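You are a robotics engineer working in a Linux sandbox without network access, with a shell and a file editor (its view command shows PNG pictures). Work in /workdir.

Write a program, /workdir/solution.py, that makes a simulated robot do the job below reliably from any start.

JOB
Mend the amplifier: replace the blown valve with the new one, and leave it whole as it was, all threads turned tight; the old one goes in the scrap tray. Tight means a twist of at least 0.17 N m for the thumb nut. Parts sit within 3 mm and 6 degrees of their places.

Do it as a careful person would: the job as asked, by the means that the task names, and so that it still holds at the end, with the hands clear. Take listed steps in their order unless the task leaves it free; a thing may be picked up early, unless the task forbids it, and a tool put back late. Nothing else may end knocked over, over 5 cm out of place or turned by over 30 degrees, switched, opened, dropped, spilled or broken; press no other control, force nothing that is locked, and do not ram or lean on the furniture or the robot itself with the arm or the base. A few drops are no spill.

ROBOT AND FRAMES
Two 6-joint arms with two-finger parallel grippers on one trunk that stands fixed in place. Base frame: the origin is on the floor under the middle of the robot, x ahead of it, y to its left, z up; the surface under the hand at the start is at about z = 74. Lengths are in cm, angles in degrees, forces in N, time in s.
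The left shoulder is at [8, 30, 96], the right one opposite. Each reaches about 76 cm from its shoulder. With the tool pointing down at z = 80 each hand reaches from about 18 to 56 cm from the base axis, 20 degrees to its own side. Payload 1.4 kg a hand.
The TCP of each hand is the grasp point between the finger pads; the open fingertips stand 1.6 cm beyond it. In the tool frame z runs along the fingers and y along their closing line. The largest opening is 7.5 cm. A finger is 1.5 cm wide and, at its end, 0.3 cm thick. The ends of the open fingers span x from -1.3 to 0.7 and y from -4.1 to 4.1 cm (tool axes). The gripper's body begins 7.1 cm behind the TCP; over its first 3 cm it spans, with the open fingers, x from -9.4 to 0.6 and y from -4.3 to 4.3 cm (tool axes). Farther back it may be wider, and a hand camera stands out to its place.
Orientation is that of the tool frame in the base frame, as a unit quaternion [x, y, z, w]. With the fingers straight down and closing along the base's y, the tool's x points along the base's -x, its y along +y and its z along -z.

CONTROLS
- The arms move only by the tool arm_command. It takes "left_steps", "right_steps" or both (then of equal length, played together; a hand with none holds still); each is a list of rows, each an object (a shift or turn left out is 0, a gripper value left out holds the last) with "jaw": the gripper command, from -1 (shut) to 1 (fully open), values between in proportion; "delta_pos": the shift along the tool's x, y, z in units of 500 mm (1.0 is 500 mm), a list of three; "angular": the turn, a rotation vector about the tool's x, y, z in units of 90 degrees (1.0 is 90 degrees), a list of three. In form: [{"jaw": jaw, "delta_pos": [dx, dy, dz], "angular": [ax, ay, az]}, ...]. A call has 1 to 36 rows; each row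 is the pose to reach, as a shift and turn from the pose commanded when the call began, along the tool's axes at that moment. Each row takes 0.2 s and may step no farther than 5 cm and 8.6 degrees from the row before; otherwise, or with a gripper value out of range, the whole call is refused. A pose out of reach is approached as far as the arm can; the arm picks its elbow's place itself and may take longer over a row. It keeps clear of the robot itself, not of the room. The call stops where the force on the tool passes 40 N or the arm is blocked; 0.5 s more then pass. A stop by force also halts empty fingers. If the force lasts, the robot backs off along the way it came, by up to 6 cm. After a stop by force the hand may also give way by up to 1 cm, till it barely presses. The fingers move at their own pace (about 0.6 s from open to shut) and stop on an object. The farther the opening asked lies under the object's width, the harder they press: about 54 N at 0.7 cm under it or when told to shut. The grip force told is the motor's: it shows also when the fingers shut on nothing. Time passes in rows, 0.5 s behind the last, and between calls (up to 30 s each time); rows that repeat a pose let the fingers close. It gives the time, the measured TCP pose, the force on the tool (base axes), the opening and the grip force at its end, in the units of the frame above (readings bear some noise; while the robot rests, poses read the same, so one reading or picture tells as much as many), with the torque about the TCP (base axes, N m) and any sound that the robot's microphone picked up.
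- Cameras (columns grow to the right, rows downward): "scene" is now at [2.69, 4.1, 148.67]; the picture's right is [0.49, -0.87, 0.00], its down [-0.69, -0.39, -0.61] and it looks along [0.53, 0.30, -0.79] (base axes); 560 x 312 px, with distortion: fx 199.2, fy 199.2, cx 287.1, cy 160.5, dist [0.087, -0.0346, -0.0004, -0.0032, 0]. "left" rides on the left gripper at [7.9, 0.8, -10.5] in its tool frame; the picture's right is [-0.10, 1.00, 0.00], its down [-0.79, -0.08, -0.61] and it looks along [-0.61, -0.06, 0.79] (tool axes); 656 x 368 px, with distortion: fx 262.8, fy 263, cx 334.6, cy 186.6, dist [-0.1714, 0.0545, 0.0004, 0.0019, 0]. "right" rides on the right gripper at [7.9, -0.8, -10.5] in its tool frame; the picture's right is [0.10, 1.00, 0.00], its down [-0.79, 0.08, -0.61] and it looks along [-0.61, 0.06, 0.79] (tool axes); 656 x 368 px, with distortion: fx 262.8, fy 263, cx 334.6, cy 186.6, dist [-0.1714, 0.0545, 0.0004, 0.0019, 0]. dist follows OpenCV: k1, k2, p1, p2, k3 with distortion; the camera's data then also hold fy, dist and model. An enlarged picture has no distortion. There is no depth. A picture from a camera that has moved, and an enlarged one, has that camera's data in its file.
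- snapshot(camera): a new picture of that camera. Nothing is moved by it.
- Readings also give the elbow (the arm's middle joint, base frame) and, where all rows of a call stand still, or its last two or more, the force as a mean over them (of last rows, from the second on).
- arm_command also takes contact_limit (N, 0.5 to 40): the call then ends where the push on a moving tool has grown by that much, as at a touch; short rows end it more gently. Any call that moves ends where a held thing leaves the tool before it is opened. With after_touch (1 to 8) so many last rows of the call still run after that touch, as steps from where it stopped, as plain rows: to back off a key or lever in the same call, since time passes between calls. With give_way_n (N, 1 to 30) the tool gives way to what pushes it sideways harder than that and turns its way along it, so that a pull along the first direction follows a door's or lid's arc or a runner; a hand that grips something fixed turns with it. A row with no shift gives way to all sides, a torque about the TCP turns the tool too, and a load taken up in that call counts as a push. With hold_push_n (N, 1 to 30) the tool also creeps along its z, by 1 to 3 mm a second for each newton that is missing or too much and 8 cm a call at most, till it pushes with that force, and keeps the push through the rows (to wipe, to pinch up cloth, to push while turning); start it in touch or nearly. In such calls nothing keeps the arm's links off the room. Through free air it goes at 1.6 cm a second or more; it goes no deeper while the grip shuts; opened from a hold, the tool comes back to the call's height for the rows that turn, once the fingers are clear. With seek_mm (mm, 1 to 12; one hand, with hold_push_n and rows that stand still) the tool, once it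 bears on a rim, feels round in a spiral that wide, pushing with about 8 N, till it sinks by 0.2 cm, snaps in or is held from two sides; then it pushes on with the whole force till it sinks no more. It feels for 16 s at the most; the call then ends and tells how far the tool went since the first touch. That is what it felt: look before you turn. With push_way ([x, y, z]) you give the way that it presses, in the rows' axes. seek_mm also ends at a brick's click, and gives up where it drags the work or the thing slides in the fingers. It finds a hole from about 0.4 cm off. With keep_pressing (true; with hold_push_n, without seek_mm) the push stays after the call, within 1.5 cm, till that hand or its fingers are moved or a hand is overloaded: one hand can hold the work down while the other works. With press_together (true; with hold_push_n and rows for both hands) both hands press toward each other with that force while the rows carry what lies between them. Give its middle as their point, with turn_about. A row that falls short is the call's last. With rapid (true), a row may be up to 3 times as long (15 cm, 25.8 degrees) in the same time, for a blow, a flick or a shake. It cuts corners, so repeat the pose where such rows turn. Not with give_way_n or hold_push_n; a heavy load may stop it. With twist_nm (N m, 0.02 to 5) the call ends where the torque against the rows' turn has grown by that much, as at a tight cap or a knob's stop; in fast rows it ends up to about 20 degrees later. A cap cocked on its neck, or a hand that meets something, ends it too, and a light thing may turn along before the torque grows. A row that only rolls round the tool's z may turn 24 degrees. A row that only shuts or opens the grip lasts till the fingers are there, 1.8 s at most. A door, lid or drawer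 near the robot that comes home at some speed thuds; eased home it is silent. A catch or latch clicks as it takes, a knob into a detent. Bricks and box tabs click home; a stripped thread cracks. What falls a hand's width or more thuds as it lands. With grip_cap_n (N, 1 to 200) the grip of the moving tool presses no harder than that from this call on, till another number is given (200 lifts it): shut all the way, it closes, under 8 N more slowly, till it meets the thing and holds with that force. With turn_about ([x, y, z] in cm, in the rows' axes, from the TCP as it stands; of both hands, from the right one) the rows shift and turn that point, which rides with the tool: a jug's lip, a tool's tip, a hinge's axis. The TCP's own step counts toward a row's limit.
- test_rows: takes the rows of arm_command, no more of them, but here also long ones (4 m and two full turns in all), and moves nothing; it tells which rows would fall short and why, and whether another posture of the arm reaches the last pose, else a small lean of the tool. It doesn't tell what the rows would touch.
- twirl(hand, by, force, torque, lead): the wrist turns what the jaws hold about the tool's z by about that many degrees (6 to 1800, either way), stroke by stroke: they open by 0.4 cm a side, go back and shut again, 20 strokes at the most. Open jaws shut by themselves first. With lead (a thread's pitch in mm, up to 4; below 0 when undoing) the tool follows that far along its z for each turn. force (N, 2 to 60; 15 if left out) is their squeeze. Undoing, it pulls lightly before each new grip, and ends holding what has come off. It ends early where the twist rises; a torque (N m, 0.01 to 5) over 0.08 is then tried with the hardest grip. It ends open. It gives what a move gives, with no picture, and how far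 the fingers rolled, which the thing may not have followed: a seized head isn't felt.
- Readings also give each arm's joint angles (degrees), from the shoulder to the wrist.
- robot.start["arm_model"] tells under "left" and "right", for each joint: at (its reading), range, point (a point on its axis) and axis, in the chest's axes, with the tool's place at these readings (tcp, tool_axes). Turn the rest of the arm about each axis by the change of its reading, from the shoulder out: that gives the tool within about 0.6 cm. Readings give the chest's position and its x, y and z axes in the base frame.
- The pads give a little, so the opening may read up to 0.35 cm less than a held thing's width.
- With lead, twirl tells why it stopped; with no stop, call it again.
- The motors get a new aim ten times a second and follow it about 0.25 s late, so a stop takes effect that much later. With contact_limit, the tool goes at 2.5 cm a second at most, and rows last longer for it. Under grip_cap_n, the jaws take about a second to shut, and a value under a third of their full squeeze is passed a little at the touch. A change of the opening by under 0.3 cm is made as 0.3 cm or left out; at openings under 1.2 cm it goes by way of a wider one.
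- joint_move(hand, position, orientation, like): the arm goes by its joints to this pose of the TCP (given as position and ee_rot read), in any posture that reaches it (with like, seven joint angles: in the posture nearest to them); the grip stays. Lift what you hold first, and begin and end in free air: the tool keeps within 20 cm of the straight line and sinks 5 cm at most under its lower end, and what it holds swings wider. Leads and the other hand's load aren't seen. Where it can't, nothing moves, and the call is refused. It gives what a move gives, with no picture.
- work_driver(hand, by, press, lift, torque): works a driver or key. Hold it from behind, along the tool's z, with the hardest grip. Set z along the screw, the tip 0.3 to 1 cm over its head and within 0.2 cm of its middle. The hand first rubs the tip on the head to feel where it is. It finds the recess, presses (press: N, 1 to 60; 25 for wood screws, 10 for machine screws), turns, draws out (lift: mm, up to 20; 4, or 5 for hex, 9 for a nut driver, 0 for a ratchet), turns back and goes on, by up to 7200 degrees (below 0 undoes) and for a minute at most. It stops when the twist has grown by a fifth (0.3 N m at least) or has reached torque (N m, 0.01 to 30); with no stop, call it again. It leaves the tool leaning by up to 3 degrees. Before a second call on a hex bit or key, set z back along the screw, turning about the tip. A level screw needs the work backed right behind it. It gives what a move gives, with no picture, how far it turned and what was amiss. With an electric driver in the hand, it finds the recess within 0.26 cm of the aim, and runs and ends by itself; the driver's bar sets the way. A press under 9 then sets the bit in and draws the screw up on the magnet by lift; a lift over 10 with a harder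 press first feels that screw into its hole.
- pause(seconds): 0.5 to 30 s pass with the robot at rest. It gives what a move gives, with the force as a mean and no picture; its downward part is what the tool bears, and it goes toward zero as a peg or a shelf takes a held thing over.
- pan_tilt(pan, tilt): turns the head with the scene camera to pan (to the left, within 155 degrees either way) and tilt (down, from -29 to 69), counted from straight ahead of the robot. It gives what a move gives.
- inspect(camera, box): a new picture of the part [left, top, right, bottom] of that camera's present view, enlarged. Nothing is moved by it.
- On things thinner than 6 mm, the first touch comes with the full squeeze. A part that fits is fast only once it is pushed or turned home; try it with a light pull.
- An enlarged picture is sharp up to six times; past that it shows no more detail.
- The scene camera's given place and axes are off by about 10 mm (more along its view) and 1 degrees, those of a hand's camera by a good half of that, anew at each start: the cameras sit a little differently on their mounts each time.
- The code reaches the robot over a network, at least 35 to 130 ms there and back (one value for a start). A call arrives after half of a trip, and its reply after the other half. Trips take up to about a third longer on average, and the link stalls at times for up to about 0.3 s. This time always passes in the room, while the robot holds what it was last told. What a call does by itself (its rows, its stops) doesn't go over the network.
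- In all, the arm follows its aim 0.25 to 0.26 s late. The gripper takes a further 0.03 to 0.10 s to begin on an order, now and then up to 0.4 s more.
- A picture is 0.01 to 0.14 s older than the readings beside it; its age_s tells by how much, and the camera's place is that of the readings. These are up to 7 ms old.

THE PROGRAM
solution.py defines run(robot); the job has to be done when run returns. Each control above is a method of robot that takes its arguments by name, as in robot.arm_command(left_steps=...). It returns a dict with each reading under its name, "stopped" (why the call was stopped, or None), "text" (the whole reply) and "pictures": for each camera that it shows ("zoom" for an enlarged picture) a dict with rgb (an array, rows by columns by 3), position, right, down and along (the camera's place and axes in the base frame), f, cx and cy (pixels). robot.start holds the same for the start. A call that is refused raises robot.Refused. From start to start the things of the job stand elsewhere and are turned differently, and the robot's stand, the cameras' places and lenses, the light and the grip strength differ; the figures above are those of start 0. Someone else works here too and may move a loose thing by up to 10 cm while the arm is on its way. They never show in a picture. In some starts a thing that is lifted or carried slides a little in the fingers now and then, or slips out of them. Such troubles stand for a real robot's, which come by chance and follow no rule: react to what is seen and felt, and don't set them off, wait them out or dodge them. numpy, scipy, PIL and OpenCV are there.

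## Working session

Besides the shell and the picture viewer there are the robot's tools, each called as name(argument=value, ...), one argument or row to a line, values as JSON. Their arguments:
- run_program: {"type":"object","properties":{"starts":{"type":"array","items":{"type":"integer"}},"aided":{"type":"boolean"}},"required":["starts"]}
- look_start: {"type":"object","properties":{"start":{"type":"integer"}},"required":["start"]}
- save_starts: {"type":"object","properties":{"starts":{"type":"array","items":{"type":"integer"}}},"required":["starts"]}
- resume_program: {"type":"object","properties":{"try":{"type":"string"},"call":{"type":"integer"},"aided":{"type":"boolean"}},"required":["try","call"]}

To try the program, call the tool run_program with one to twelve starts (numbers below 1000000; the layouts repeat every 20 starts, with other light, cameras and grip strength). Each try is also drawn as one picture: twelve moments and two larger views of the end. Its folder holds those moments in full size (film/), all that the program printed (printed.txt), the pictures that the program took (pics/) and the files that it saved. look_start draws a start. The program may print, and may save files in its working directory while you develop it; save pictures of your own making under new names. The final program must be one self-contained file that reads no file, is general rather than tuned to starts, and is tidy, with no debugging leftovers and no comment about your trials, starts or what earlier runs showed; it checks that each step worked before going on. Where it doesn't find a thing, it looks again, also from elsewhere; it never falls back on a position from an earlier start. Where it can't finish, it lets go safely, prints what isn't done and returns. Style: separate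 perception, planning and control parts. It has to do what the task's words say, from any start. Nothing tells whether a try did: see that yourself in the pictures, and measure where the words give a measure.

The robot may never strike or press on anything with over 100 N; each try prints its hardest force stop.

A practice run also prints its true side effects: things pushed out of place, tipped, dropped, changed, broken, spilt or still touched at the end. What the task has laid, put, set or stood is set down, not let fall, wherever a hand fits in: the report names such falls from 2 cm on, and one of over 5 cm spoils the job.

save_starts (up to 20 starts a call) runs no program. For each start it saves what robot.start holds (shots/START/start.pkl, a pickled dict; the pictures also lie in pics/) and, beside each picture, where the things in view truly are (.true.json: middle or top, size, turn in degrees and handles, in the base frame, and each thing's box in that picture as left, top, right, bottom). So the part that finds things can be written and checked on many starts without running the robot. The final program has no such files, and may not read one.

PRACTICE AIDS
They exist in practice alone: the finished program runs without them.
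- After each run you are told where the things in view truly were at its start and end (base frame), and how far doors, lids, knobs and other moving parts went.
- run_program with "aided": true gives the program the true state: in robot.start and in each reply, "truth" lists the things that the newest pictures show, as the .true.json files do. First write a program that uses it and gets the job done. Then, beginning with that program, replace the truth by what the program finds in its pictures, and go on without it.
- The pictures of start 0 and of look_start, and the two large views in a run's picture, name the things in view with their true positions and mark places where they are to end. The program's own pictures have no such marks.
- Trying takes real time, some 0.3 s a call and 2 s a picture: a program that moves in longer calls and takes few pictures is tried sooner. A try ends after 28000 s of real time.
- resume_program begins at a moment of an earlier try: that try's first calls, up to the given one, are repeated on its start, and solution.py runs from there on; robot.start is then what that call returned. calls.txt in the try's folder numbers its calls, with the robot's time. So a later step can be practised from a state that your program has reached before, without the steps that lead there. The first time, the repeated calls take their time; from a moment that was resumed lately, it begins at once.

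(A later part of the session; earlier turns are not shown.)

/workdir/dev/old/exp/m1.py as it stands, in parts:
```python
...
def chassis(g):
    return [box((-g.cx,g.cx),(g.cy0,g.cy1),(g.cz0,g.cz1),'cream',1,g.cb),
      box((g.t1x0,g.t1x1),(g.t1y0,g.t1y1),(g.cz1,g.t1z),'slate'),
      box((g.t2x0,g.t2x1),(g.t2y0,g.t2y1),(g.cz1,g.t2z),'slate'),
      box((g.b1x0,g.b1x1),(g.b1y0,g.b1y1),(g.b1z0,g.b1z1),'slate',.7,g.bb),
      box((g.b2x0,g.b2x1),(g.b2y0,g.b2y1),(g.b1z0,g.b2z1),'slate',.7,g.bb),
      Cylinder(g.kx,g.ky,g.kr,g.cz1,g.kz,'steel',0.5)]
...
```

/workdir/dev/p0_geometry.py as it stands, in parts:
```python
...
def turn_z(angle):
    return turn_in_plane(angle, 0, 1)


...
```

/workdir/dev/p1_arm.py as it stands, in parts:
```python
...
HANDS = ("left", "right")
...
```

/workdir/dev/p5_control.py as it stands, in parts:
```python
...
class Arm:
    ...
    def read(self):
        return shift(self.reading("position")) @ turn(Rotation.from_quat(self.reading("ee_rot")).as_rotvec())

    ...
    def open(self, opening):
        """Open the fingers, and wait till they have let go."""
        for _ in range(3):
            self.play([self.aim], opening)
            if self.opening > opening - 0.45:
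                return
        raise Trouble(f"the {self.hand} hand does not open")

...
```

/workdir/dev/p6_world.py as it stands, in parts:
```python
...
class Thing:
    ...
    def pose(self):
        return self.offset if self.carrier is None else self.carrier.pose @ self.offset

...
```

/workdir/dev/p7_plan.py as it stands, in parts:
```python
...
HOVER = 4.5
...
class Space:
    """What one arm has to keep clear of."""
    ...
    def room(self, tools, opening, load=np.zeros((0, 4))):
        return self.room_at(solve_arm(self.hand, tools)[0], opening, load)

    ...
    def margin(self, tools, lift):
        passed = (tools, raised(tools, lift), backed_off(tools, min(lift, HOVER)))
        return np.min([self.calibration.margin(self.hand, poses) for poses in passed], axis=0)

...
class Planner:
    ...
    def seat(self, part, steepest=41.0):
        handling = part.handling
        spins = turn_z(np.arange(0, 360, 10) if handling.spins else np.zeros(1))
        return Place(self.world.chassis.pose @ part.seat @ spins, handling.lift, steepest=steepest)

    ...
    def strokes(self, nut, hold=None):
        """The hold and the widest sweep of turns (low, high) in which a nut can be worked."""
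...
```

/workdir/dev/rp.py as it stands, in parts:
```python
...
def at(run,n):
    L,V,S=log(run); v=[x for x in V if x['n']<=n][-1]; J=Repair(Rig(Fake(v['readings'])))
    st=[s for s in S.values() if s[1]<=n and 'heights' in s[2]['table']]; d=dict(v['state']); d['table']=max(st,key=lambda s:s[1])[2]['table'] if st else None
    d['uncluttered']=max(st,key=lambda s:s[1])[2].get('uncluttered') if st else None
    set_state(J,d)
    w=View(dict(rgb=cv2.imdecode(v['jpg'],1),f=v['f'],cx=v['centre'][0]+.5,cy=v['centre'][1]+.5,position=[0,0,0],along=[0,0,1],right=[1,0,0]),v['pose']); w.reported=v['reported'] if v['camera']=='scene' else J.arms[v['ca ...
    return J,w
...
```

```bash
cd /workdir/dev && sed -n 400,712p p7_plan.py
```

```text
    def hand_overs(self):
        return HandOvers(self.calibration, VALVE_HANDLING)

    @cached_property
    def passing(self):
        """Cheapest costs and predecessors between all holds of a valve, the left hand's first."""
        table = self.hand_overs.table()
        none = np.full(table.shape, np.inf)
        return dijkstra(np.block([[none, table], [table.T, none]]), return_predecessors=True)

    @staticmethod
    def rest_pose(hand):
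        return shift(arm_base(hand)) @ turn_z(55 * SIDE[hand]) @ tool_pose((30, 0, 6), 0, 20)

    def space_and_load(self, arm):
        """What an arm has to keep clear of right now, and balls for what it carries."""
        space = Space(self.world, arm.hand, extra=[self.world.arm_body(self.world.arms[other_hand(arm.hand)])])
        thing = self.world.load(arm)
        if thing is None:
            return space, np.zeros((0, 4))
        return space, np.column_stack([apply(thing.offset, thing.balls[:, :3]), thing.balls[:, 3]])

    def route(self, arm, goal, opening, wanted):
        if self.calibration.margin(arm.hand, goal) < 0.5:
            return None
        space, load = self.space_and_load(arm)
        routes = (space.route(arm.pose, goal, opening, load, wanted / part) for part in (1, 2, 6))
        return next(filter(None, routes), None)

    def way_out(self, arm):
        """The nearest pose with some room, straight above or behind the hand."""
        space, load = self.space_and_load(arm)
        rises = np.arange(0, 15.0, 2)
        tools = np.concatenate([raised(arm.pose, rises), arm.pose @ shift(0, 0, -rises[:5])])
        room = space.room(tools, arm.opening, load)
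        worth = np.minimum(room, 2.5) - 0.04 * np.r_[rises, 2 * rises[:5]]
        return tools[np.argmax(np.where(self.calibration.margin(arm.hand, tools) > 0.5, worth, -np.inf))]

    def opening(self, hand, thing, tool):
        """How far to open a hand for a grasp: wider than needed where there is room."""
        space, needed = Space(self.world, hand, [thing]), thing.handling.opening
        tools = np.array([backed_off(tool, back) for back in (0, 1.5, 3)])
        return next((needed + more for more in (1.0, 0.5) if space.room(tools, needed + more).min() > 0.8), needed)

    def pressing(self, part):
        """The hold, and the part's pose for it, that suit a firm push best."""
        place, grasps = self.whereabouts(part), part.handling.grasps
        place.lift = HOVER + 1
        costs, poses = np.hstack([self.options(Space(self.world, hand, [part]), part, grasps, place) for hand in HANDS])
        best = costs.argmin()
        if not np.isfinite(costs[best]):
            return None
        return Hold(HANDS[best // len(grasps)], best % len(grasps)), place.poses[int(poses[best])]

    def viewpoints(self, hand, target, distances, room, count):
        """Tool poses, as unlike each other as may be, whose camera looks down at a point."""
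        heading, tilt, distance = combinations(np.arange(0, 360, 15), np.arange(-24, 46, 7), distances)
        attitudes = tool_pose((0, 0, 0), heading, tilt)
        cameras = attitudes @ CAMERA_MOUNT[hand]
        tools = shift(target - cameras[:, :3, 3] - distance[:, None] * cameras[:, :3, 2]) @ attitudes
        costs = strain(self.calibration.margin(hand, tools) - 4) + 0.25 * distance + 6 * cameras[:, 2, 2]
        usable = np.isfinite(costs)
        usable[usable] = Space(self.world, hand).room(tools[usable], 7.5) > room
        tools, costs, chosen = tools[usable], costs[usable], []
        joints, novelty = solve_arm(hand, tools)[0], np.full(len(tools), 90.0)
        for _ in range(min(count, len(tools))):
            chosen.append(np.argmin(costs - 0.08 * novelty))
            novelty = np.minimum(novelty, np.linalg.norm(joints - joints[chosen[-1]], axis=1))
        return tools[chosen]

    def seat(self, part, steepest=41.0):
        handling = part.handling
        spins = turn_z(np.arange(0, 360, 10) if handling.spins else np.zeros(1))
        return Place(self.world.chassis.pose @ part.seat @ spins, handling.lift, steepest=steepest)

    def socket(self):
        """The new valve's seat, for any hand that can put it in."""
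        return self.seat(self.world.new_valve, 76.0)

    def whereabouts(self, thing):
        """The `Hold` that a thing is in, or the place from which it can be taken."""
        if thing.carrier in self.world.arms.values():
            return Hold(thing.carrier.hand, thing.grasp)
        costs = 0.0 if thing.handling.spins else 60.0 * (np.arange(len(thing.spins)) > 0)
        steepest = 41.0 if self.world.fitted(thing) else 180.0
        return Place(thing.pose @ thing.spins, clearing(self.world, thing), costs, steepest)

    def in_tray(self):
        """A valve on the tray's floor, lying or with one end raised a little."""
        x, heading, slope, spin = combinations((-1.5, 0, 1.5), np.arange(0, 360, 20), (62, 76, 90, 104),
                                               np.arange(0, 360, 20))
        poses = shift(x, 0, 0) @ turn_z(heading) @ turn_y(slope) @ shift(0, 0, -4) @ turn_z(spin)
        corners = apply(poses, corners_of(self.world.old_valve.solids))
        room = ((6.1, 4.6) - np.abs(corners[..., :2])).min((1, 2))
        poses = self.world.tray.pose @ raised(poses, TRAY_FLOOR - corners[..., 2].min(1))
        costs = crowding(room - 0.5) + np.abs(slope - 90) / 6
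        return Place(poses[np.isfinite(costs)], costs=costs[np.isfinite(costs)])

    def options(self, space, thing, grasps, place):
        """For each grasp, the cost and the index of the pose that suits it best at a place."""
        tools, opening = place.poses @ grasps[:, None], thing.handling.opening
        tilt, slant = angle_between(tools[..., :3, 2], -UP), np.abs(tools[..., 2, 1])
        costs = place.costs + 12 * slant ** 2 + np.abs(tilt - 12) / (8 if place.steepest < 180 else 30)
        possible = (tilt < place.steepest) & (sunk(tools, LINK_BALLS[6]) < 0)
        costs[possible] += strain(space.margin(tools[possible], place.lift)) + space.wariness(tools[possible])
        costs[~possible] = np.inf
        totals, random = np.full(costs.shape, np.inf), np.random.default_rng(0)
        for scatter in (1, 4, 16, 64):
            order = np.argsort(costs + random.exponential(scatter, costs.shape), axis=1)
            batch = (order.argsort(axis=1) < max(40, 400 // len(grasps))) & np.isfinite(costs)
            if batch.any():
                totals[batch] = costs[batch] + crowding(space.room_to_work(tools[batch], opening, place.lift))
                costs[batch] = np.inf
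            if np.isfinite(totals).any():
                break
        return totals.min(1), totals.argmin(1)

    def transfer(self, thing, goal, without=(), liked=None):
        """The best way to take a thing from where it is to a place, or None."""
        source = self.whereabouts(thing)
        grasps, held = thing.handling.grasps.copy(), isinstance(source, Hold)
        holds = [Hold(hand, grasp) for hand in HANDS for grasp in range(len(grasps))]
        spaces = [Space(self.world, hand, (thing, *without)) for hand in HANDS]
        if held:
            grasps[source.grasp] = inverse(thing.offset)
            first = np.where([hold == source for hold in holds], 0, np.inf)
        else:
            first, starts = np.hstack([self.options(space, thing, grasps, source) for space in spaces])
            first -= [6 * (hold == liked) for hold in holds]
        last, ends = np.hstack([self.options(space, thing, grasps, goal) for space in spaces])
        between, previous = np.where(np.eye(len(holds)), 0, np.inf), None
        if thing.handling is VALVE_HANDLING and (first + last).min() > first.min() + last.min() + HandOvers.COST:
            between, previous = self.passing
        totals = first[:, None] + between + last
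        a, b = np.unravel_index(totals.argmin(), totals.shape)
        if not np.isfinite(totals[a, b]):
            return None
        chain = [b]
        while chain[0] != a:
            chain.insert(0, previous[a, chain[0]])
        start = thing.pose if held else source.poses[int(starts[a])]
        return Transfer([holds[i] for i in chain], start, goal.poses[int(ends[b])], totals[a, b])

    def rescue(self, thing):
        """A way to take a thing, unless it is in a hand, and the pose to leave it in; or None."""
        rescuer, arm = Rescuer(self.world, thing), thing.carrier
        for rescue in [Rescue(0, arm.hand, inverse(thing.offset), arm.pose, 0)] if arm else rescuer.rescues()[:12]:
            place = rescuer.place(rescue.hand, rescue.grasp)
            if len(place.poses):
                (cost,), (index,) = self.options(rescuer.spaces[rescue.hand], thing, rescue.grasp[None], place)
                if np.isfinite(cost):
                    return rescue, place.poses[index]
        return None

    def rake(self, valve):
        """How to lay a hand on a valve that lies far off, so as to roll it nearer; or None."""
        hand = min(HANDS, key=lambda one: np.linalg.norm(valve.middle() - arm_base(one)))
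        away, across = valve.middle() - arm_base(hand), unit(np.cross(valve.pose[:3, 2], UP))
        space, out = Space(self.world, hand, [valve]), across * np.sign(across @ away)
        ahead = apply(shift(-3 * out) @ valve.pose, valve.balls[:, :3])
        if away @ out < 50 or space.distance(ahead).min() < 1.8 or brink(space.table, ahead).max() > 4:
            return None
        station, beyond, heading, tilt, roll = combinations(
            (2.1, 3.6), np.arange(0.7, 2.7, 0.15), np.arange(-30, 31, 6), np.arange(55, 81, 5), (-90, 90))
        heights = 1.7 - beyond * np.tan(np.radians(82 - tilt)) / 2
        tips = apply(valve.pose, np.outer(station, UP)) + np.outer(beyond, out) + np.outer(heights, UP)
        tools = tool_pose(tips, bearing(out) + heading, tilt) @ turn_z(roll) @ shift(-FINGERTIP)
        room = np.min([space.room(shift(np.outer(-back * beyond, out)) @ tools, 0) for back in (0, 1, 2)], axis=0)
        costs = np.abs(heading) / 20 + np.abs(tilt - 70) / 20 - 4 * beyond + crowding(room - 0.2)
        costs[space.margin(tools, HOVER) < 1] = np.inf
        return Rake(hand, tools[costs.argmin()], out) if np.isfinite(costs.min()) else None

    def hand_over(self, thing, giver, taker):
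        """The valve's pose for the giver, and the same turned for the taker's grasp."""
        grasp, opening = VALVE_HANDLING.grasps[taker.grasp], VALVE_HANDLING.opening
        giver_space, taker_space = (Space(self.world, hold.hand, [thing]) for hold in (giver, taker))
        for pose, spin in self.hand_overs.choices(giver, taker, thing.offset):
            giving, taking = (tool @ shift(0, 0, np.array([0, -HandOvers.BACK]))
                              for tool in (pose @ inverse(thing.offset), pose @ spin @ grasp))
            if min(giver_space.room(giving, opening).min(), taker_space.room(taking, opening).min()) < 3:
                continue
            (a, radii), (b, _) = (arm_balls(hold.hand, solve_arm(hold.hand, tools[0])[0], opening - 0.5)
                                  for hold, tools in ((giver, giving), (taker, taking)))
            if (cdist(a, b) - radii - radii[:, None] - 1.5 * (np.maximum(radii, radii[:, None]) > 3.5)).min() > 0.2:
                return pose, spin
        return None

    def strokes(self, nut, hold=None):
        """The hold and the widest sweep of turns (low, high) in which a nut can be worked."""
        handling, spins, best = nut.handling, np.arange(0, 720, 5), None
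        poses = self.world.chassis.pose @ nut.seat @ turn_z(spins[:72])
        for option in [hold] if hold else [Hold(hand, i) for hand in HANDS for i in range(len(handling.grasps))]:
            space, tools = Space(self.world, option.hand, [nut]), poses @ handling.grasps[option.grasp]
            margin = space.margin(tools, 2.6)
            usable = margin > np.clip(margin.max() / 3, 3.5, 11)
            usable[usable] = space.room(tools[usable], handling.opening) > 0.2
            runs, count = ndimage.label(np.tile(usable, 2))
            for sweep in (spins[runs == label] for label in range(1, count + 1)):
                tools = self.world.chassis.pose @ nut.seat @ turn_z(sweep.mean()) @ handling.grasps[option.grasp]
                worth = min(np.ptp(sweep), 220) - 2 * angle_between(tools[:3, 2], -UP)
                if np.ptp(sweep) >= 50 and space.margin(tools, HOVER) > 3 and (best is None or worth > best[0]):
                    best = worth, option, sweep[0], sweep[-1]
        return best and best[1:]

    def fetching_arm(self):
        """Balls where an arm will be when it picks up the new valve."""
        world, valve = self.world, self.world.new_valve
        if not valve.known or valve.carrier is not None:
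            return None
        parts = [*world.covers, world.old_valve]
        plan = self.transfer(valve, self.socket(), parts)
        ways = [(plan.holds[0].hand, plan.start @ VALVE_HANDLING.grasps[plan.holds[0].grasp])] if plan else [
            (rescue.hand, rescue.tool) for rescue in Rescuer(world, valve, parts).rescues()]
        return next((Balls(*arm_balls(hand, solve_arm(hand, tool)[0], 7.5)) for hand, tool in ways), None)

    def seat_holds(self, part):
        """The costs and holds, one for a hand at most, in which a cover goes on or off its seat."""
        world, grasps = self.world, part.handling.grasps
        outer = world.covers[:world.covers.index(part) + 1]
        costs = {hand: self.options(Space(world, hand, outer), part, grasps, self.seat(part))[0] for hand in HANDS}
        return [(2 * cost.min(), Hold(hand, cost.argmin())) for hand, cost in costs.items() if np.isfinite(cost.min())]

    def holds_for(self, part):
        """The costs and holds in which a cover may be brought to the table."""
        if not self.world.fitted(part):
            return [] if part.carrier is None or part.grasp is None else [(0, Hold(part.carrier.hand, part.grasp))]
        if part in self.world.nuts:
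            strokes = self.strokes(part)
            return [(0, strokes[0])] if strokes else []
        return self.seat_holds(part)

    def choose_cage_handling(self):
        """Take the cage by the ends of its handle if that is easy, or else by its sides."""
        cage, before, costs = self.world.cage, self.world.cage.handling, []
        if cage.carrier in self.world.arms.values():
            return
        for cage.handling in CAGE_HANDLINGS:
            costs.append(min((cost for cost, _ in self.seat_holds(cage)), default=np.inf) - 7 * (cage.handling is before))
        cage.handling = CAGE_HANDLINGS[np.argmin(costs)]
        if cage.handling is not before:
            cage.bias = np.eye(4)

    def spot_for(self, part, hold, poses, taken, fetching_arm):
        """The cost and the best of some poses on the table for a cover in a hold."""
        table, seat = self.world.table, (self.world.chassis.pose @ part.seat)[:3, 3]
        space, grasp = Space(self.world, hold.hand, [part], taken), part.handling.grasps[hold.grasp]
        footprint = part.balls[part.balls[:, 2] == part.balls[0, 2]]
        room = table.lookup(table.free(), apply(poses, footprint[:, :3]), 0).min(1) - footprint[0, 3]
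        poses, room = poses[room > 0.6], room[room > 0.6]
        costs = strain(space.margin(poses @ grasp, HOVER) - 3)
        poses, room, costs = (values[np.isfinite(costs)] for values in (poses, room, costs))
        centres = apply(poses, footprint[:, :3])
        room = np.minimum(room, space.distance(centres).min(1) - footprint[0, 3])
        costs += 0.6 * np.maximum(4.5 - room, 0) ** 2 + 0.15 * np.linalg.norm(poses[:, :3, 3] - seat, axis=1)
        costs += np.abs(solve_arm(hold.hand, poses @ grasp)[0][:, 5]) / 90
        costs += brink(table, poses[:, :3, 3]) if len(part.slopes) > 1 else 0.7 * brink(table, centres).max(1)
        if fetching_arm:
            tops = (centres + UP * np.ptp(part.balls[:, 2])).reshape(-1, 3)
            costs += 5 * np.clip(7 - fetching_arm.distance(tops).reshape(centres.shape[:2]).min(1), 0, 5)
        place = Place(poses[room > 0.6], costs=costs[room > 0.6])
        if not len(place.poses):
            return np.inf, None
        (cost,), (index,) = self.options(space, part, grasp[None], place)
        return cost, place.poses[index]

    def allot_spots(self):
        """Choose a spot on the bare table for each cover that is not lying there yet."""
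        world, table = self.world, self.world.table
        points = table.points[::2, ::2][(table.free() > 2)[::2, ::2]]
        points = points[np.linalg.norm(points - world.chassis.pose[:3, 3], axis=1) < 42]
        lattice = (shift(points)[:, None] @ turn_z(np.arange(0, 360, 15))).reshape(-1, 4, 4)
        fetching_arm, self.spots = self.fetching_arm(), {}
        holds = {part: self.holds_for(part) for part in world.covers}
        for order in ((world.cage, *world.nuts, world.shield, world.bar),
                      (world.cage, world.bar, world.shield, *world.nuts),
                      (world.bar, world.cage, world.shield, *world.nuts)):
            spots = {}
            for part in order:
                taken, lowest = [(pose, other.bulk) for other, pose in spots.items()], np.inf
                for hold_cost, hold in holds[part]:
                    cost, pose = self.spot_for(part, hold, lattice, taken, fetching_arm)
                    if hold_cost + cost < lowest:
                        lowest, spots[part] = hold_cost + cost, pose
            self.spots = max(self.spots, spots, key=len)
            if all(part in spots for part in order if holds[part]):
                return

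    def spot(self, part):
        spins = turn_z(np.arange(0, 360, 15) if part.handling.spins else np.zeros(1))
        return Place(raised(self.spots[part], 0.4) @ spins) if part in self.spots else None


class HoleSearch:
    """Where a hole may be, given the tries that have missed it. A part skids a little as it lands."""

    def __init__(self, centre, capture):
        offsets = np.column_stack(combinations(*[np.linspace(-4.5, 4.5, 25) * capture] * 2))
        square = (offsets ** 2).sum(1) / capture ** 2
        self.points, self.capture, self.skid = centre + offsets, capture, np.zeros(2)
        self.belief = np.exp(-square / 2.5) + 0.05 * np.exp(-square / 12)

    def reached_from(self, starts, skid):
        distances = np.min([cdist(starts + part * skid, self.points) for part in np.linspace(0, 1, 7)], axis=0)
        return np.exp(-(distances / self.capture) ** 4)

    def best(self):
        return self.points[np.argmax(self.reached_from(self.points, 0.7 * self.skid) @ self.belief)]

    def missed(self, start, end):
        self.belief *= 1 - 0.65 * self.reached_from(start[None], end - start)[0]
        self.skid = (self.skid + end - start) / 2
```

```bash
cd /workdir/dev && sed -n 316,526p p8_skills.py; cat rp.py
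```

```text
            arm.move(backed_off(tool, 2.5), step=1.2)
            arm.settle(backed_off(tool, 2.5), PINCH, 0.2, 1.5, tries=2)
            if trusted or not self.seems_moved(arm.hand, thing):
                break
            arm.move(backed_off(tool, HOVER), step=1.2)
        arm.move(tool, step=0.8)
        if gap(arm.pose, tool)[0] > 0.9:
            raise Trouble(f"something keeps the fingers from the {thing.name}")
        arm.settle(tool, PINCH, 0.1, 1.0, tries=3)
        return True

    def pinch(self, arm, thing, tool, opening, askew=0.0):
        """Reach round a thing and grip it. It may be wider than usual between the fingers by twice `askew`."""
        try:
            if not self.reach_round(arm, thing, tool, opening):
                return False
            arm.close(thing.handling.force)
            if not arm.grips(thing.handling.width + askew, 0.5 + askew):
                raise Trouble(f"the fingers missed the {thing.name}")
        except Trouble:
            self.world.snags.append(tool)
            raise
        return True

    def grasp(self, thing, hold, pose):
        """Take hold of a thing, at a pose that differs from its own by a spin at most."""
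        arm, tool = self.arms[hold.hand], pose @ thing.handling.grasps[hold.grasp]
        thing.put(pose, thing.carrier)
        if not self.pinch(arm, thing, tool, self.planner.opening(arm.hand, thing, tool)):
            return False
        thing.grasp = hold.grasp
        return True

    def roll_nearer(self, valve, rake):
        """Lay shut fingers on a valve and draw them back. It rolls along half as far as they go."""
        arm, planned = self.engage(rake.hand), rake.tool
        self.travel(arm, raised(planned, HOVER), 0)
        self.sight(valve, arm.hand)
        rake = self.planner.rake(valve)
        if rake is None or (np.array(gap(planned, rake.tool)) > (3.5, 25)).any():
            return
        arm.move(raised(rake.tool, 1.5), step=0.8)
        arm.settle(raised(rake.tool, 1.5), FINGERTIP, 0.3, 3, tries=2)
        arm.droop += arm.give(rake.tool, apply(rake.tool, FINGERTIP), 2.0)
        arm.move(rake.tool, step=0.4, rest=2)
        start = apply(arm.pose, FINGERTIP)
        beyond = min((start - valve.middle()) @ rake.out, 3.0)
        arm.move(shift(-2 * max(beyond - 0.3, 0) * rake.out) @ rake.tool, step=0.25, rest=2)
        valve.put(shift((apply(arm.pose, FINGERTIP) - start) @ rake.out / 2 * rake.out) @ valve.pose)
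        arm.droop = np.zeros(6)
        arm.move(raised(arm.pose, HOVER), step=0.6)
        self.sight(valve, arm.hand)

    def rescue(self, thing):
        """Take a thing just as it lies, or as it sits in the hand, and leave it handier."""
        plan = self.planner.rescue(thing)
        if thing.handling is VALVE_HANDLING and thing.carrier is None and (plan is None or plan[0].cost > 68):
            rake = self.planner.rake(thing)
            if rake:
                self.roll_nearer(thing, rake)
                return
        rescue, pose = required(plan, f"get at the {thing.name}")
        arm, height = self.arms[rescue.hand], clearing(self.world, thing)
        if thing.carrier is None:
            if not self.pinch(arm, thing, rescue.tool, rescue.opening, askew=0.3):
                return
            thing.put(arm.pose @ inverse(rescue.grasp), arm)
            thing.grasp, thing.bias, arm.droop = None, np.eye(4), np.zeros(6)
            self.raise_clear(arm, thing, arm.pose, height)
        self.travel(arm, raised(pose @ inverse(thing.offset), HOVER))
        self.sight_load(arm, thing)
        self.set_down(arm, thing, raised(pose, TABLE + 0.3 - thing.bottom(pose)))
        if len(thing.slopes) > 1:
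            self.look_closely(thing)
        if not thing.known:
            raise Trouble(f"the {thing.name} has rolled away")

    def learn_bias(self, arm, part):
        """A gripped part on its seat is at a known place, which shows how its fit errs."""
        part.bias = np.eye(4)
        if self.sight_amplifier(arm.hand):
            fit = self.world.fit_gripped(self.picture_of(arm.hand, part, margin=25), part, 0.25, 2.5)
            if fit.support > 0.6 and np.linalg.norm(part.middle(fit.pose) - part.middle()) < 0.6:
                part.bias = inverse(arm.pose) @ fit.pose @ inverse(part.pose) @ arm.pose

    def take_over(self, arm, thing, pose=None):
        """Note that a thing now rides with a hand, whose pads have centred and squared it."""
        grasp = shift(-PINCH) @ inverse(thing.handling.grasps[thing.grasp])
        slip = shift(-PINCH) @ inverse(arm.pose) @ (thing.pose if pose is None else pose) @ inverse(grasp)
        x, _, z, _, swing, _ = to_twist(slip)
        thing.put(arm.pose @ shift(PINCH) @ from_twist([x, 0, z, 0, swing, 0]) @ grasp, arm)

    def raise_clear(self, arm, thing, tool, height):
        """Raise a gripped thing in stages to a height over a tool pose. If it sticks, leave it."""
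        for rise in (*np.arange(2.5, height - 1, 3), height):
            arm.move(raised(tool, max(rise, arm.pose[2, 3] - tool[2, 3])), step=1.2 if rise > 3 else 0.6)
            if arm.pose[2, 3] < tool[2, 3] + rise - 3:
                arm.move(tool, step=0.6)
                self.release(arm, thing)
                thing.lose()
                raise Trouble(f"the {thing.name} sticks")
        arm.settle(raised(tool, height), PINCH, 0.8, 5, tries=1)

    def lift(self, arm, thing):
        """Take a gripped thing straight up off the table or the amplifier."""
        tool, height = arm.pose, clearing(self.world, thing)
        arm.droop = np.zeros(6)
        if thing.handling.snaps and self.world.near_seat(thing, thing.pose, 2):
            for rise in (1.2, 2.0, 2.8, 3.6):
                arm.move(raised(tool, rise), step=0.4, rest=1)
                if arm.pose[2, 3] > tool[2, 3] + 0.4 + 0.3 * rise:
                    break
            else:
                arm.relax()
                raise Trouble(f"the {thing.name} does not come out")
        self.take_over(arm, thing, arm.pose @ inverse(tool) @ thing.pose)
        self.raise_clear(arm, thing, tool, height)
        if not arm.grips(thing.handling.width):
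            raise Trouble(f"the {thing.name} did not come along")

    def hand_over(self, valve, giving, taking):
        giver, taker = self.arms[giving.hand], self.arms[taking.hand]
        grasp, back = VALVE_HANDLING.grasps[taking.grasp], shift(0, 0, -HandOvers.BACK)
        self.sight_load(giver, valve)
        pose, spin = required(self.planner.hand_over(valve, giving, taking), f"pass the {valve.name} across")
        self.travel(giver, pose @ inverse(valve.offset))
        self.travel(taker, valve.pose @ spin @ grasp @ back, VALVE_HANDLING.opening + 0.4)
        view = self.picture_of(taker.hand, valve, margin=30)
        doubt = self.calibration.camera_doubt(view) + spread(shift(valve.middle()), 0.35, 2)
        fit = fit_body([view], valve.pose, valve.solids, doubt, self.world.surroundings(view, valve), spacing=5)
        pose = (fit.pose if fit.support > 0.6 else valve.pose) @ spin
        taker.move(pose @ grasp @ shift(0, 0, -3), step=1.2)
        taker.settle(pose @ grasp @ shift(0, 0, -3), PINCH, 0.15, 1.5, tries=2)
        taker.move(pose @ grasp, step=0.8)
        taker.settle(pose @ grasp, PINCH, 0.12, 1.5, tries=2)
        taker.close(VALVE_HANDLING.force)
        if not taker.grips(VALVE_HANDLING.width):
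            raise Trouble(f"the {taker.hand} hand missed the {valve.name}")
        valve.grasp, valve.bias = taking.grasp, np.eye(4)
        self.take_over(taker, valve, pose)
        giver.open(VALVE_HANDLING.opening)
        giver.move(giver.pose @ back, step=1.2)
        if not taker.grips(VALVE_HANDLING.width):
            raise Trouble(f"the {valve.name} slipped")

    def bring(self, thing, place, liked=None):
        """Get a thing into a hand that can put it at a place. Returns that arm and the pose."""
        for _ in range(16):
            self.locate(thing)
            usual = thing.carrier not in self.arms.values() or thing.grasp is not None
            plan = self.planner.transfer(thing, place(), liked=liked) if usual else None
            if plan is None and not self.world.fitted(thing):
                self.rescue(thing)
                continue
            arm = self.arms[required(plan, f"move the {thing.name}").holds[0].hand]
            if thing.carrier is arm and len(plan.holds) == 1:
                return self.engage(arm.hand), plan.end
            if thing.carrier is arm:
                self.hand_over(thing, *plan.holds[:2])
            elif self.grasp(thing, plan.holds[0], plan.start):
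                if self.world.fitted(thing):
                    self.learn_bias(arm, thing)
                self.lift(arm, thing)
        raise Trouble(f"cannot get the {thing.name} in hand")

    def release(self, arm, thing, carrier=None):
        """Let go of a thing where it stands and raise the hand clear of it."""
        arm.relax()
        thing.put(thing.pose, carrier)
        arm.open(thing.handling.opening)
        arm.move(backed_off(arm.pose, HOVER), step=1.2)

    def set_down(self, arm, thing, pose):
        """Lower a thing from just above its place till it is borne, and let go."""
        tool = pose @ inverse(thing.offset)
        arm.move(raised(tool, 1.2), step=1.2)
        lag = arm.pose[2, 3] - tool[2, 3] - 1.2
        if lag > 0.9:
            raise Trouble(f"something lies where the {thing.name} was to go")
        for depth in (0.55, 1.1, 1.7, 2.3):
            arm.move(raised(tool, -depth - lag), step=0.4, rest=1)
            if arm.pose[2, 3] - tool[2, 3] + depth > 0.35:
                self.release(arm, thing)
                thing.come_to_rest()
                return
        raise Trouble(f"nothing bears the {thing.name}")

    def mate(self, arm, part, pose, bottom=0.0):
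        """Feel a part down onto its seat, or to `bottom` above it. The hand keeps its grip."""
        handling, fitting = part.handling, Fitting(arm, self.world.chassis, part, pose)
        self.travel(arm, fitting.tool(handling.lift))
        self.need_amplifier(arm)
        self.sight_load(arm, part)
        arm.move(fitting.tool(handling.lift), step=1)
        for catch, following in zip((None, *handling.catches), (*handling.catches, None)):
            if following is None:
                fitting.lower(bottom - 0.6, (bottom + catch) / 2)
                break
            fitting.lower(following + 0.4, following + 1.0)
            if not fitting.guided and (catch is None or catch - following > 5):
                self.sight_amplifier(arm.hand)
                fitting.line_up(following + 0.4)
        if handling.slides:
            fitting.wiggle(bottom - 0.6, 0.3)
        arm.relax()
        part.put(self.world.chassis.pose @ shift(0, 0, bottom) @ fitting.seat, self.world.chassis)

    def press_home(self, arm, part):
        """Push a gripped part down till it snaps in, or at least withstands a light pull."""
        tool, foot, self.rig.sounds = arm.pose, part.pose[:3, 3], ""
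        arm.close(40)
"""replay helper: J=at(run,n) -> Repair object in the state of picture n (table from step states); view(n)"""
import sys,pickle,glob,os,time
sys.path.insert(0,'/workdir/dev'); import mk
exec(mk.source()); exec(open('/workdir/dev/dbg.py').read())
_h=open('/workdir/dev/hooks.py').read(); exec('def everything'+_h.split('def everything')[1].split('RESUME, LAST')[0])
class Fake:
    class Refused(Exception): pass
    def __init__(s,r): s.start=dict(r,pictures={})
_cache={}
def log(run):
    if run not in _cache: _cache[run]=pickle.load(open(sorted(glob.glob('/workdir/runs/%s*/log.pkl'%run))[-1],'rb'))
    return _cache[run]
def at(run,n):
    L,V,S=log(run); v=[x for x in V if x['n']<=n][-1]; J=Repair(Rig(Fake(v['readings'])))
    st=[s for s in S.values() if s[1]<=n and 'heights' in s[2]['table']]; d=dict(v['state']); d['table']=max(st,key=lambda s:s[1])[2]['table'] if st else None
    d['uncluttered']=max(st,key=lambda s:s[1])[2].get('uncluttered') if st else None
    set_state(J,d)
    w=View(dict(rgb=cv2.imdecode(v['jpg'],1),f=v['f'],cx=v['centre'][0]+.5,cy=v['centre'][1]+.5,position=[0,0,0],along=[0,0,1],right=[1,0,0]),v['pose']); w.reported=v['reported'] if v['camera']=='scene' else J.arms[v['camera']].read; w.camera=v['camera']; w.joints=v['joints']; w.n=v['n']; w.truth=v['truth']
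    return J,w
def shown(J,w,things=None,**k):
    W=J.world; things=W.present() if things is None else things
    return overlay(w,[(t.pose,t.solids) for t in things],W.own_bodies(w)+[(t.pose,t.solids) for t in W.present() if t not in things],text=str(w.n),**k)
```

```bash
cd /workdir && grep -n "strokes" runs/046_start211/trace.txt | cut -c1-150 | head; cat > /tmp/a.py <<'E'
exec(open('/workdir/dev/rp.py').read())
for n in (549,):
    J,w=at('046_start211',n); W=J.world; P=J.planner
    for nut in W.nuts:
        print(nut.pose[:3,3].round(1), nut.carrier, nut.grasp)
        handling=nut.handling; spins=np.arange(0,360,5)
        poses=W.chassis.pose@nut.seat@turn_z(spins)
        print('seat',poses[0,:3,3].round(1), P.strokes(nut))
        for hand in HANDS:
          for g in range(6):
            space,tools=Space(W,hand,[nut]),poses@handling.grasps[g]
            m=space.margin(tools,2.6); r=space.room(tools,handling.opening)
            print(hand,g,'max margin %.1f'%m.max(),''.join('#' if a>np.clip(m.max()/3,3.5,11) and b>0.2 else ('r' if a>3.5 and b<=.2 else '.') for a,b in zip(m,r)), 'hov %.1f'%space.margin(tools,HOVER).max())
E
OMP_NUM_THREADS=1 python3 /tmp/a.py
```

```text
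56:  51   73.8     strokes(thumb nut) -> (l0,300,515)  
57:  51   73.8     strokes(thumb nut) -> (l0,330,460)  
62:  51   73.8     strokes(thumb nut, None) -> (l0,300,515)  
104: 114  191.2     strokes(thumb nut, None) -> (l0,330,460)  
456: 542  809.1   strokes(thumb nut, l0) -> None  
467: 553  821.1   strokes(thumb nut, l0) -> None  
477: 563  828.2   strokes(thumb nut, l0) -> None  
487: 573  835.4   strokes(thumb nut, l0) -> None  
497: 583  842.5   strokes(thumb nut, l0) -> None  
507: 593  849.6   strokes(thumb nut, l0) -> None  
[48. 31. 74.] None 0
seat [38.7 14.6 89.9] (Hold(hand='left', grasp=0), np.int64(300), np.int64(515))
left 0 max margin 26.5 ################################............................############ hov 22.3
left 1 max margin 33.2 ###############################..............................########### hov 28.9
left 2 max margin 39.8 ##############################................................########## hov 35.5
left 3 max margin 46.5 #############################..................................######### hov 42.2
left 4 max margin 53.2 ############################....................................######## hov 48.9
left 5 max margin 54.5 ############################....................................######## hov 52.6
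right 0 max margin -31.7 ........................................................................ hov -35.5
right 1 max margin -21.5 ........................................................................ hov -25.4
right 2 max margin -11.0 ........................................................................ hov -15.1
right 3 max margin -0.3 ........................................................................ hov -4.5
right 4 max margin 10.5 ...................#############........................................ hov 6.3
right 5 max margin 21.5 .................#################...................................... hov 17.2
[28.4 22.9 84. ] <__main__.Arm object at 0x7f1955fc7b60> 0
seat [42.9  1.7 89.9] (Hold(hand='left', grasp=1), np.int64(325), np.int64(465))
left 0 max margin 7.2 #####################.............................................###### hov 2.7
left 1 max margin 17.0 ######################...........................................####### hov 12.4
left 2 max margin 27.2 ######################...........................................####### hov 22.4
left 3 max margin 37.6 ######################...........................................####### hov 32.7
left 4 max margin 47.9 ######################...........................................####### hov 43.3
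left 5 max margin 56.5 #######################.........................................######## hov 52.3
right 0 max margin -3.1 ........................................................................ hov -5.9
right 1 max margin 9.0 ...........########################..................................... hov 4.6
right 2 max margin 19.3 ..........##########################.................................... hov 14.7
right 3 max margin 29.8 ..........##########################.................................... hov 25.1
right 4 max margin 40.5 .........############################................................... hov 35.7
right 5 max margin 51.3 .........#############################.................................. hov 46.5
```

```bash
cd /workdir && grep -n TROUBLE -B12 -A24 runs/046_start204/trace.txt | cut -c1-170 | head -60; cat dev/p5_control.py
```

```text
118- 162  227.9     stroke (245,30) off [ 0.17 -0.    0.1 ] w 2.30 tz -0.09 [(91.2, -39.0, 0)] h 0.54
119- 167  231.9       learn right fit 0.82/414 surprise 0.9
120- 167  231.9     observe_amplifier(view167) -> True  
121- 168  234.5     stroke (245,30) off [-0.03  0.09  0.12] w 2.38 tz -0.15 [(91.2, 57.0, 0)] h 0.57
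122- 172  240.0     stroke (245,30) off [-0.    0.13  0.15] w 2.30 tz -0.08 [(91.2, 146.0, 0)] h 0.59
123- 174  243.2     comes_off() -> False  
124- 177  248.0     stroke (245,30) off [-0.09  0.01  0.09] w 2.38 tz -0.09 [(91.8, -119.0, 0)] h 0.60
125- 180  251.3     comes_off() -> True  
126- 180  251.3   transfer(thumb nut, .) -> r5 cost 0.9  
127- 180  251.3   bring(thumb nut, .)
128- 180  251.3     transfer(thumb nut, .) -> r5 cost 0.9  
129- 181  254.6     !! stopped: stopped in row 7 (right hand): the held thing left the tool; the commanded pose is now the measured one
130: 181  254.6     !! TROUBLE the right arm was stopped (stopped in row 7 (right hand): the held thing left the tool; the commanded pose is now the measured one)
131- 181  254.6 recover(thumb nut)
132- 181  254.6   back_off()
133- 187  262.7     travel(right, @[ 23.2 -54.6 102. ]) -> None  
134- 190  263.8   find_on_seat(scene, thumb nut) ->  thumb nut at [ 45.18 -11.77  97.24] err [ 5.38 -2.07  6.64] tilt 3.6/0 
135- 190  263.8   survey((amplifier), (thumb nut))
136- 194  264.9       learn scene fit 0.94/553 surprise 0.6
137- 194  264.9     observe_amplifier(view194) -> True  
138- 194  264.9       find_on_seat(scene, thumb nut) ->  thumb nut at [ 45.18 -11.77  97.24] err [ 5.38 -2.07  6.64] tilt 3.6/0 
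139- 195  264.9       find_near(scene, thumb nut, @[56.3 -3.4 79.3]) ->  thumb nut at [ 45.18 -11.77  97.24] err [ 5.38 -2.07  6.64] tilt 3.6/0 
140- 195  264.9     find_in(view193, thumb nut) ->  thumb nut at [ 45.18 -11.77  97.24] err [ 5.38 -2.07  6.64] tilt 3.6/0 
141- 198  266.8 take_off(thumb nut)
142- 198  266.8 stand_up(thumb nut)
143- 198  266.8   survey((amplifier,thumb nut))
144- 202  268.6       learn scene fit 0.94/550 surprise 0.3
145- 202  268.6     observe_amplifier(view202) -> True  
146- 202  268.6       find_on_seat(scene, thumb nut) ->  thumb nut at [ 45.18 -11.77  97.24] err [ 5.38 -2.07  6.64] tilt 3.6/0 
147- 203  268.6       find_near(scene, thumb nut, @[56.3 -3.4 79.3]) ->  thumb nut at [ 45.18 -11.77  97.24] err [ 5.38 -2.07  6.64] tilt 3.6/0 
148- 203  268.6     find_in(view201, thumb nut) ->  thumb nut at [ 45.18 -11.77  97.24] err [ 5.38 -2.07  6.64] tilt 3.6/0 
149- 206  270.8       find_on_seat(scene, thumb nut) ->  thumb nut at [ 45.18 -11.77  97.24] err [ 5.38 -2.07  6.64] tilt 3.6/0 
150- 207  270.8       find_near(scene, thumb nut, @[56.8 -3.3 79.3]) ->  thumb nut at [ 45.18 -11.77  97.24] err [ 5.38 -2.07  6.64] tilt 3.6/0 
151- 207  270.8     find_in(view206, thumb nut) ->  thumb nut at [ 45.18 -11.77  97.24] err [ 5.38 -2.07  6.64] tilt 3.6/0 
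152- 210  273.0       find_on_seat(scene, thumb nut) ->  thumb nut at [ 45.18 -11.77  97.24] err [ 5.38 -2.07  6.64] tilt 3.6/0 
153- 212  278.6           travel(right, @[ 48.8 -21.9  88.2], 7.50) -> None  
154- 214  279.6           find_near(right, thumb nut, @[ 50.4 -13.7  80.5]) ->  thumb nut at [ 50.06 -12.21  80.53] err [ 0.16  1.29 -0.07] tilt 90.0/90 
155- 214  279.6         look_closely(thumb nut) ->  thumb nut at [ 50.06 -12.21  80.53] err [ 0.16  1.29 -0.07] tilt 90.0/90 
156- 214  279.6       find_near(scene, thumb nut, @[ 51.  -13.4  79.3]) ->  thumb nut at [ 50.06 -12.21  80.53] err [ 0.16  1.29 -0.07] tilt 90.0/90 
157- 214  279.6     find_in(view210, thumb nut) ->  thumb nut at [ 50.06 -12.21  80.53] err [ 0.16  1.29 -0.07] tilt 90.0/90 
158- 215  285.5     travel(right, @[ 23.2 -54.6 102. ]) -> None  
159- 218  286.8   rescue(thumb nut)
160- 218  286.8     rescue(thumb nut) -> None  cpu 4.5
161: 218  286.8     !! TROUBLE found no way to get at the thumb nut
162- 218  286.8 recover(thumb nut)
163- 218  286.8   back_off()
164- 221  295.2   survey((amplifier), ())
165- 225  296.2       learn scene fit 0.94/552 surprise 0.2
166- 225  296.2     observe_amplifier(view225) -> True  
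167- 228  297.8 stand_up(thumb nut)
168- 228  297.8   rescue(thumb nut)
169- 228  297.8     rescue(thumb nut) -> None  cpu 4.1
170: 228  297.8     !! TROUBLE found no way to get at the thumb nut
171- 228  297.8 recover(thumb nut)
172- 228  297.8   back_off()
173- 231  305.7   survey((amplifier), ())
174- 235  306.7       learn scene fit 0.94/552 surprise 0.2
175- 235  306.7     observe_amplifier(view235) -> True  
176- 238  308.2 stand_up(thumb nut)
177- 238  308.2   rescue(thumb nut)


# =============================================================================
# Control: the robot's calls, and moves to true poses
# =============================================================================

class Trouble(Exception):
    """A step did not work."""


class Rig:
    """The robot, its latest readings and its cameras."""

    def __init__(self, robot):
        self.robot, self.readings = robot, dict(robot.start)
        self.lenses, self.sounds = dict(robot.start["pictures"]), ""
        self.calibration = Calibration()
        self.arms = {hand: Arm(self, hand) for hand in HANDS}

    def call(self, name, **arguments):
        before = {hand: arm.joints for hand, arm in self.arms.items()}
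        try:
            reply = getattr(self.robot, name)(**arguments)
        except self.robot.Refused as refusal:
            raise Trouble(f"the robot refused {name}: {refusal}") from refusal
        self.readings.update(reply)
        self.sounds += str(reply.get("heard") or "")
        for hand, arm in self.arms.items():
            if np.abs(arm.joints - before[hand]).max() > 0.15:
                self.calibration.arm_moved(hand, arm.joints - before[hand])
        return reply

    def place_view(self, view):
        view.pose = self.calibration.true_camera(view.camera, view.reported, view.joints)
        return view

    def camera(self, camera):
        if camera == "scene":
            return self.calibration.true_camera(camera, camera_pose(self.lenses[camera]), None)
        return self.arms[camera].pose @ self.calibration.mount[camera]

    def picture(self, camera, points=None, margin=8):
        """A view of the whole field, or enlarged to some base-frame points."""
        if camera in HANDS:
            self.call("pause", seconds=0.5)
        lens = self.lenses[camera]
        size = np.array(lens["rgb"].shape[1::-1], float)
        low, high = np.zeros(2), size
        if points is not None:
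            local = apply(inverse(self.camera(camera)), points)
            flat = np.clip(local[:, :2] / np.maximum(local[:, 2:], 1), -1.5, 1.5)
            k1, k2 = lens.get("dist", (0, 0))[:2]
            square = (flat ** 2).sum(1, keepdims=True)
            pixels = lens["f"] * flat * (1 + k1 * square + k2 * square ** 2) + [lens["cx"], lens["cy"]]
            low, high = np.clip(pixels.min(0) - margin, 0, size), np.clip(pixels.max(0) + margin, 0, size)
            half = size * np.clip(((high - low) / size).max(), 1 / 6, 1) / 2
            middle = np.clip((low + high) / 2, half, size - half)
            low, high = middle - half, middle + half
        picture = self.call("inspect", camera=camera, box=[int(v) for v in np.rint(np.r_[low, high])])["pictures"]["zoom"]
        view = View(picture)
        view.camera, view.joints = camera, None
        if camera in HANDS:
            view.reported, view.joints = self.arms[camera].read, self.arms[camera].joints
        return self.place_view(view)

    def overview(self, pan):
        """Turn the head and take a picture of its whole field."""
        self.call("pan_tilt", pan=pan, tilt=57.0)
        self.lenses["scene"] = self.call("snapshot", camera="scene")["pictures"]["scene"]
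        return self.picture("scene")


class Arm:
    """One arm. Poses given to it are true ones; `aim` is what its motors were last told."""

    OPEN = 7.5
    STIFFNESS = np.array([80, 80, 80, 10, 10, 10])  # N m per radian

    def __init__(self, rig, hand):
        self.rig, self.hand = rig, hand
        self.aim = self.read
        self.droop = np.zeros(6)

    def reading(self, name):
        return np.array(self.rig.readings[f"{self.hand}_{name}"], float)

    @property
    def read(self):
        return shift(self.reading("position")) @ turn(Rotation.from_quat(self.reading("ee_rot")).as_rotvec())

    @property
    def joints(self):
        q, side = self.reading("joint angles"), SIDE[self.hand]
        return np.array([-side * q[0], q[1], q[3], q[4], side * (q[5] - 90), -side * q[6]])

    @property
    def true_joints(self):
        return self.joints + self.rig.calibration.joint_errors(self.hand)

    @property
    def pose(self):
        return self.rig.calibration.true_tool(self.hand, self.read, self.joints)

    @property
    def opening(self):
        return float(self.reading("width"))

    def aim_for(self, pose):
        return self.aim_at(self.rig.calibration.joints_for(self.hand, pose) + self.droop)

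    def aim_at(self, joints):
        return arm_frames(self.hand, np.clip(joints, JOINT_RANGE[:, 0] + 0.5, JOINT_RANGE[:, 1] - 0.5))[-1]

    def play(self, aims, opening=None, expected="torque grew", **options):
        """Send motor poses as rows. Returns False if the expected kind of stop ended them."""
        for first in range(0, len(aims), 36):
            rows = []
            for aim in aims[first:first + 36]:
                twist = to_twist(inverse(self.aim) @ aim)
                rows.append({"delta_pos": (twist[:3] / 50).tolist(), "angular": (twist[3:] * 2 / np.pi).tolist()})
                if opening is not None:
                    rows[-1]["jaw"] = float(np.clip(2 * opening / self.OPEN - 1, -1, 1))
            reply = self.rig.call("arm_command", **{self.hand + "_steps": rows}, **options)
            self.aim = self.read if reply["stopped"] or "out of reach" in reply["text"] else aim
            if expected in str(reply["stopped"]):
                return False
            if reply["stopped"]:
                raise Trouble(f"the {self.hand} arm was stopped ({reply['stopped']})")
        return True

    def follow(self, poses, step=3.5, opening=None, rest=0, **options):
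        """Go through true poses on straight lines, at most `step` cm a row."""
        aims, last = [], self.aim
        for pose in poses:
            goal = self.aim_for(pose)
            twist = to_twist(inverse(last) @ goal)
            distance, angle = gap(last, goal)
            count = max(1, int(np.ceil(max(distance / step, angle / 8.2))))
            aims += [last @ from_twist(twist * (i + 1) / count) for i in range(count)]
            last = goal
        self.play(aims + aims[-1:] * rest, opening, **options)

    def move(self, pose, **options):
        self.follow([pose], **options)

    def trim(self, pose, gain):
        """Learn from how far the joints have stayed short of a pose that they were told."""
        calibration = self.rig.calibration
        goal, told = calibration.joints_for(self.hand, pose), solve_arm(self.hand, self.aim)[0]
        self.droop = np.clip(told - goal + gain * (goal - calibration.joints_for(self.hand, self.pose)), -3, 3)

    def settle(self, pose, point=(0, 0, 0), distance=0.07, angle=0.5, tries=5):
        """Nudge the joints against their friction till a point of the tool is where `pose` has it."""
        for _ in range(tries):
            near = np.linalg.norm(apply(self.pose, point) - apply(pose, point)) < distance
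            if near and gap(self.pose, pose)[1] < angle or self.reading("contact_force")[2] > 10:
                return
            self.trim(pose, 0.9)
            self.play([self.aim_for(pose)])

    def relax(self):
        """Stop pressing on whatever the hand touches."""
        self.droop = np.zeros(6)
        self.move(self.pose, step=0.5)

    def give(self, pose, point, force):
        """The degrees by which the joints give when the tool presses down with a force at a base-frame point."""
        joints = self.rig.calibration.joints_for(self.hand, pose)
        torques = joint_twists(self.hand, joints).T @ np.r_[-force * UP, np.cross(point, -force * UP)] / 100
        return np.degrees(torques / self.STIFFNESS)

    def push(self, pose, point, force):
        """Press down with a force at a base-frame point, without letting the tool leave `pose`."""
        pressed = self.rig.calibration.joints_for(self.hand, pose) + self.give(pose, point, force)
        told = np.linspace(solve_arm(self.hand, self.aim)[0], pressed, 5)
        self.play([self.aim_at(joints) for joints in told[[1, 2, 3, 4, 4, 4]]], expected="blocked")

    def close(self, force):
        self.play([self.aim], 0, grip_cap_n=force)

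    def open(self, opening):
        """Open the fingers, and wait till they have let go."""
        for _ in range(3):
            self.play([self.aim], opening)
            if self.opening > opening - 0.45:
                return
        raise Trouble(f"the {self.hand} hand does not open")

    def grips(self, width, slack=0.5):
        return abs(self.opening - width) < slack and self.reading("gripper_force") > 4
```

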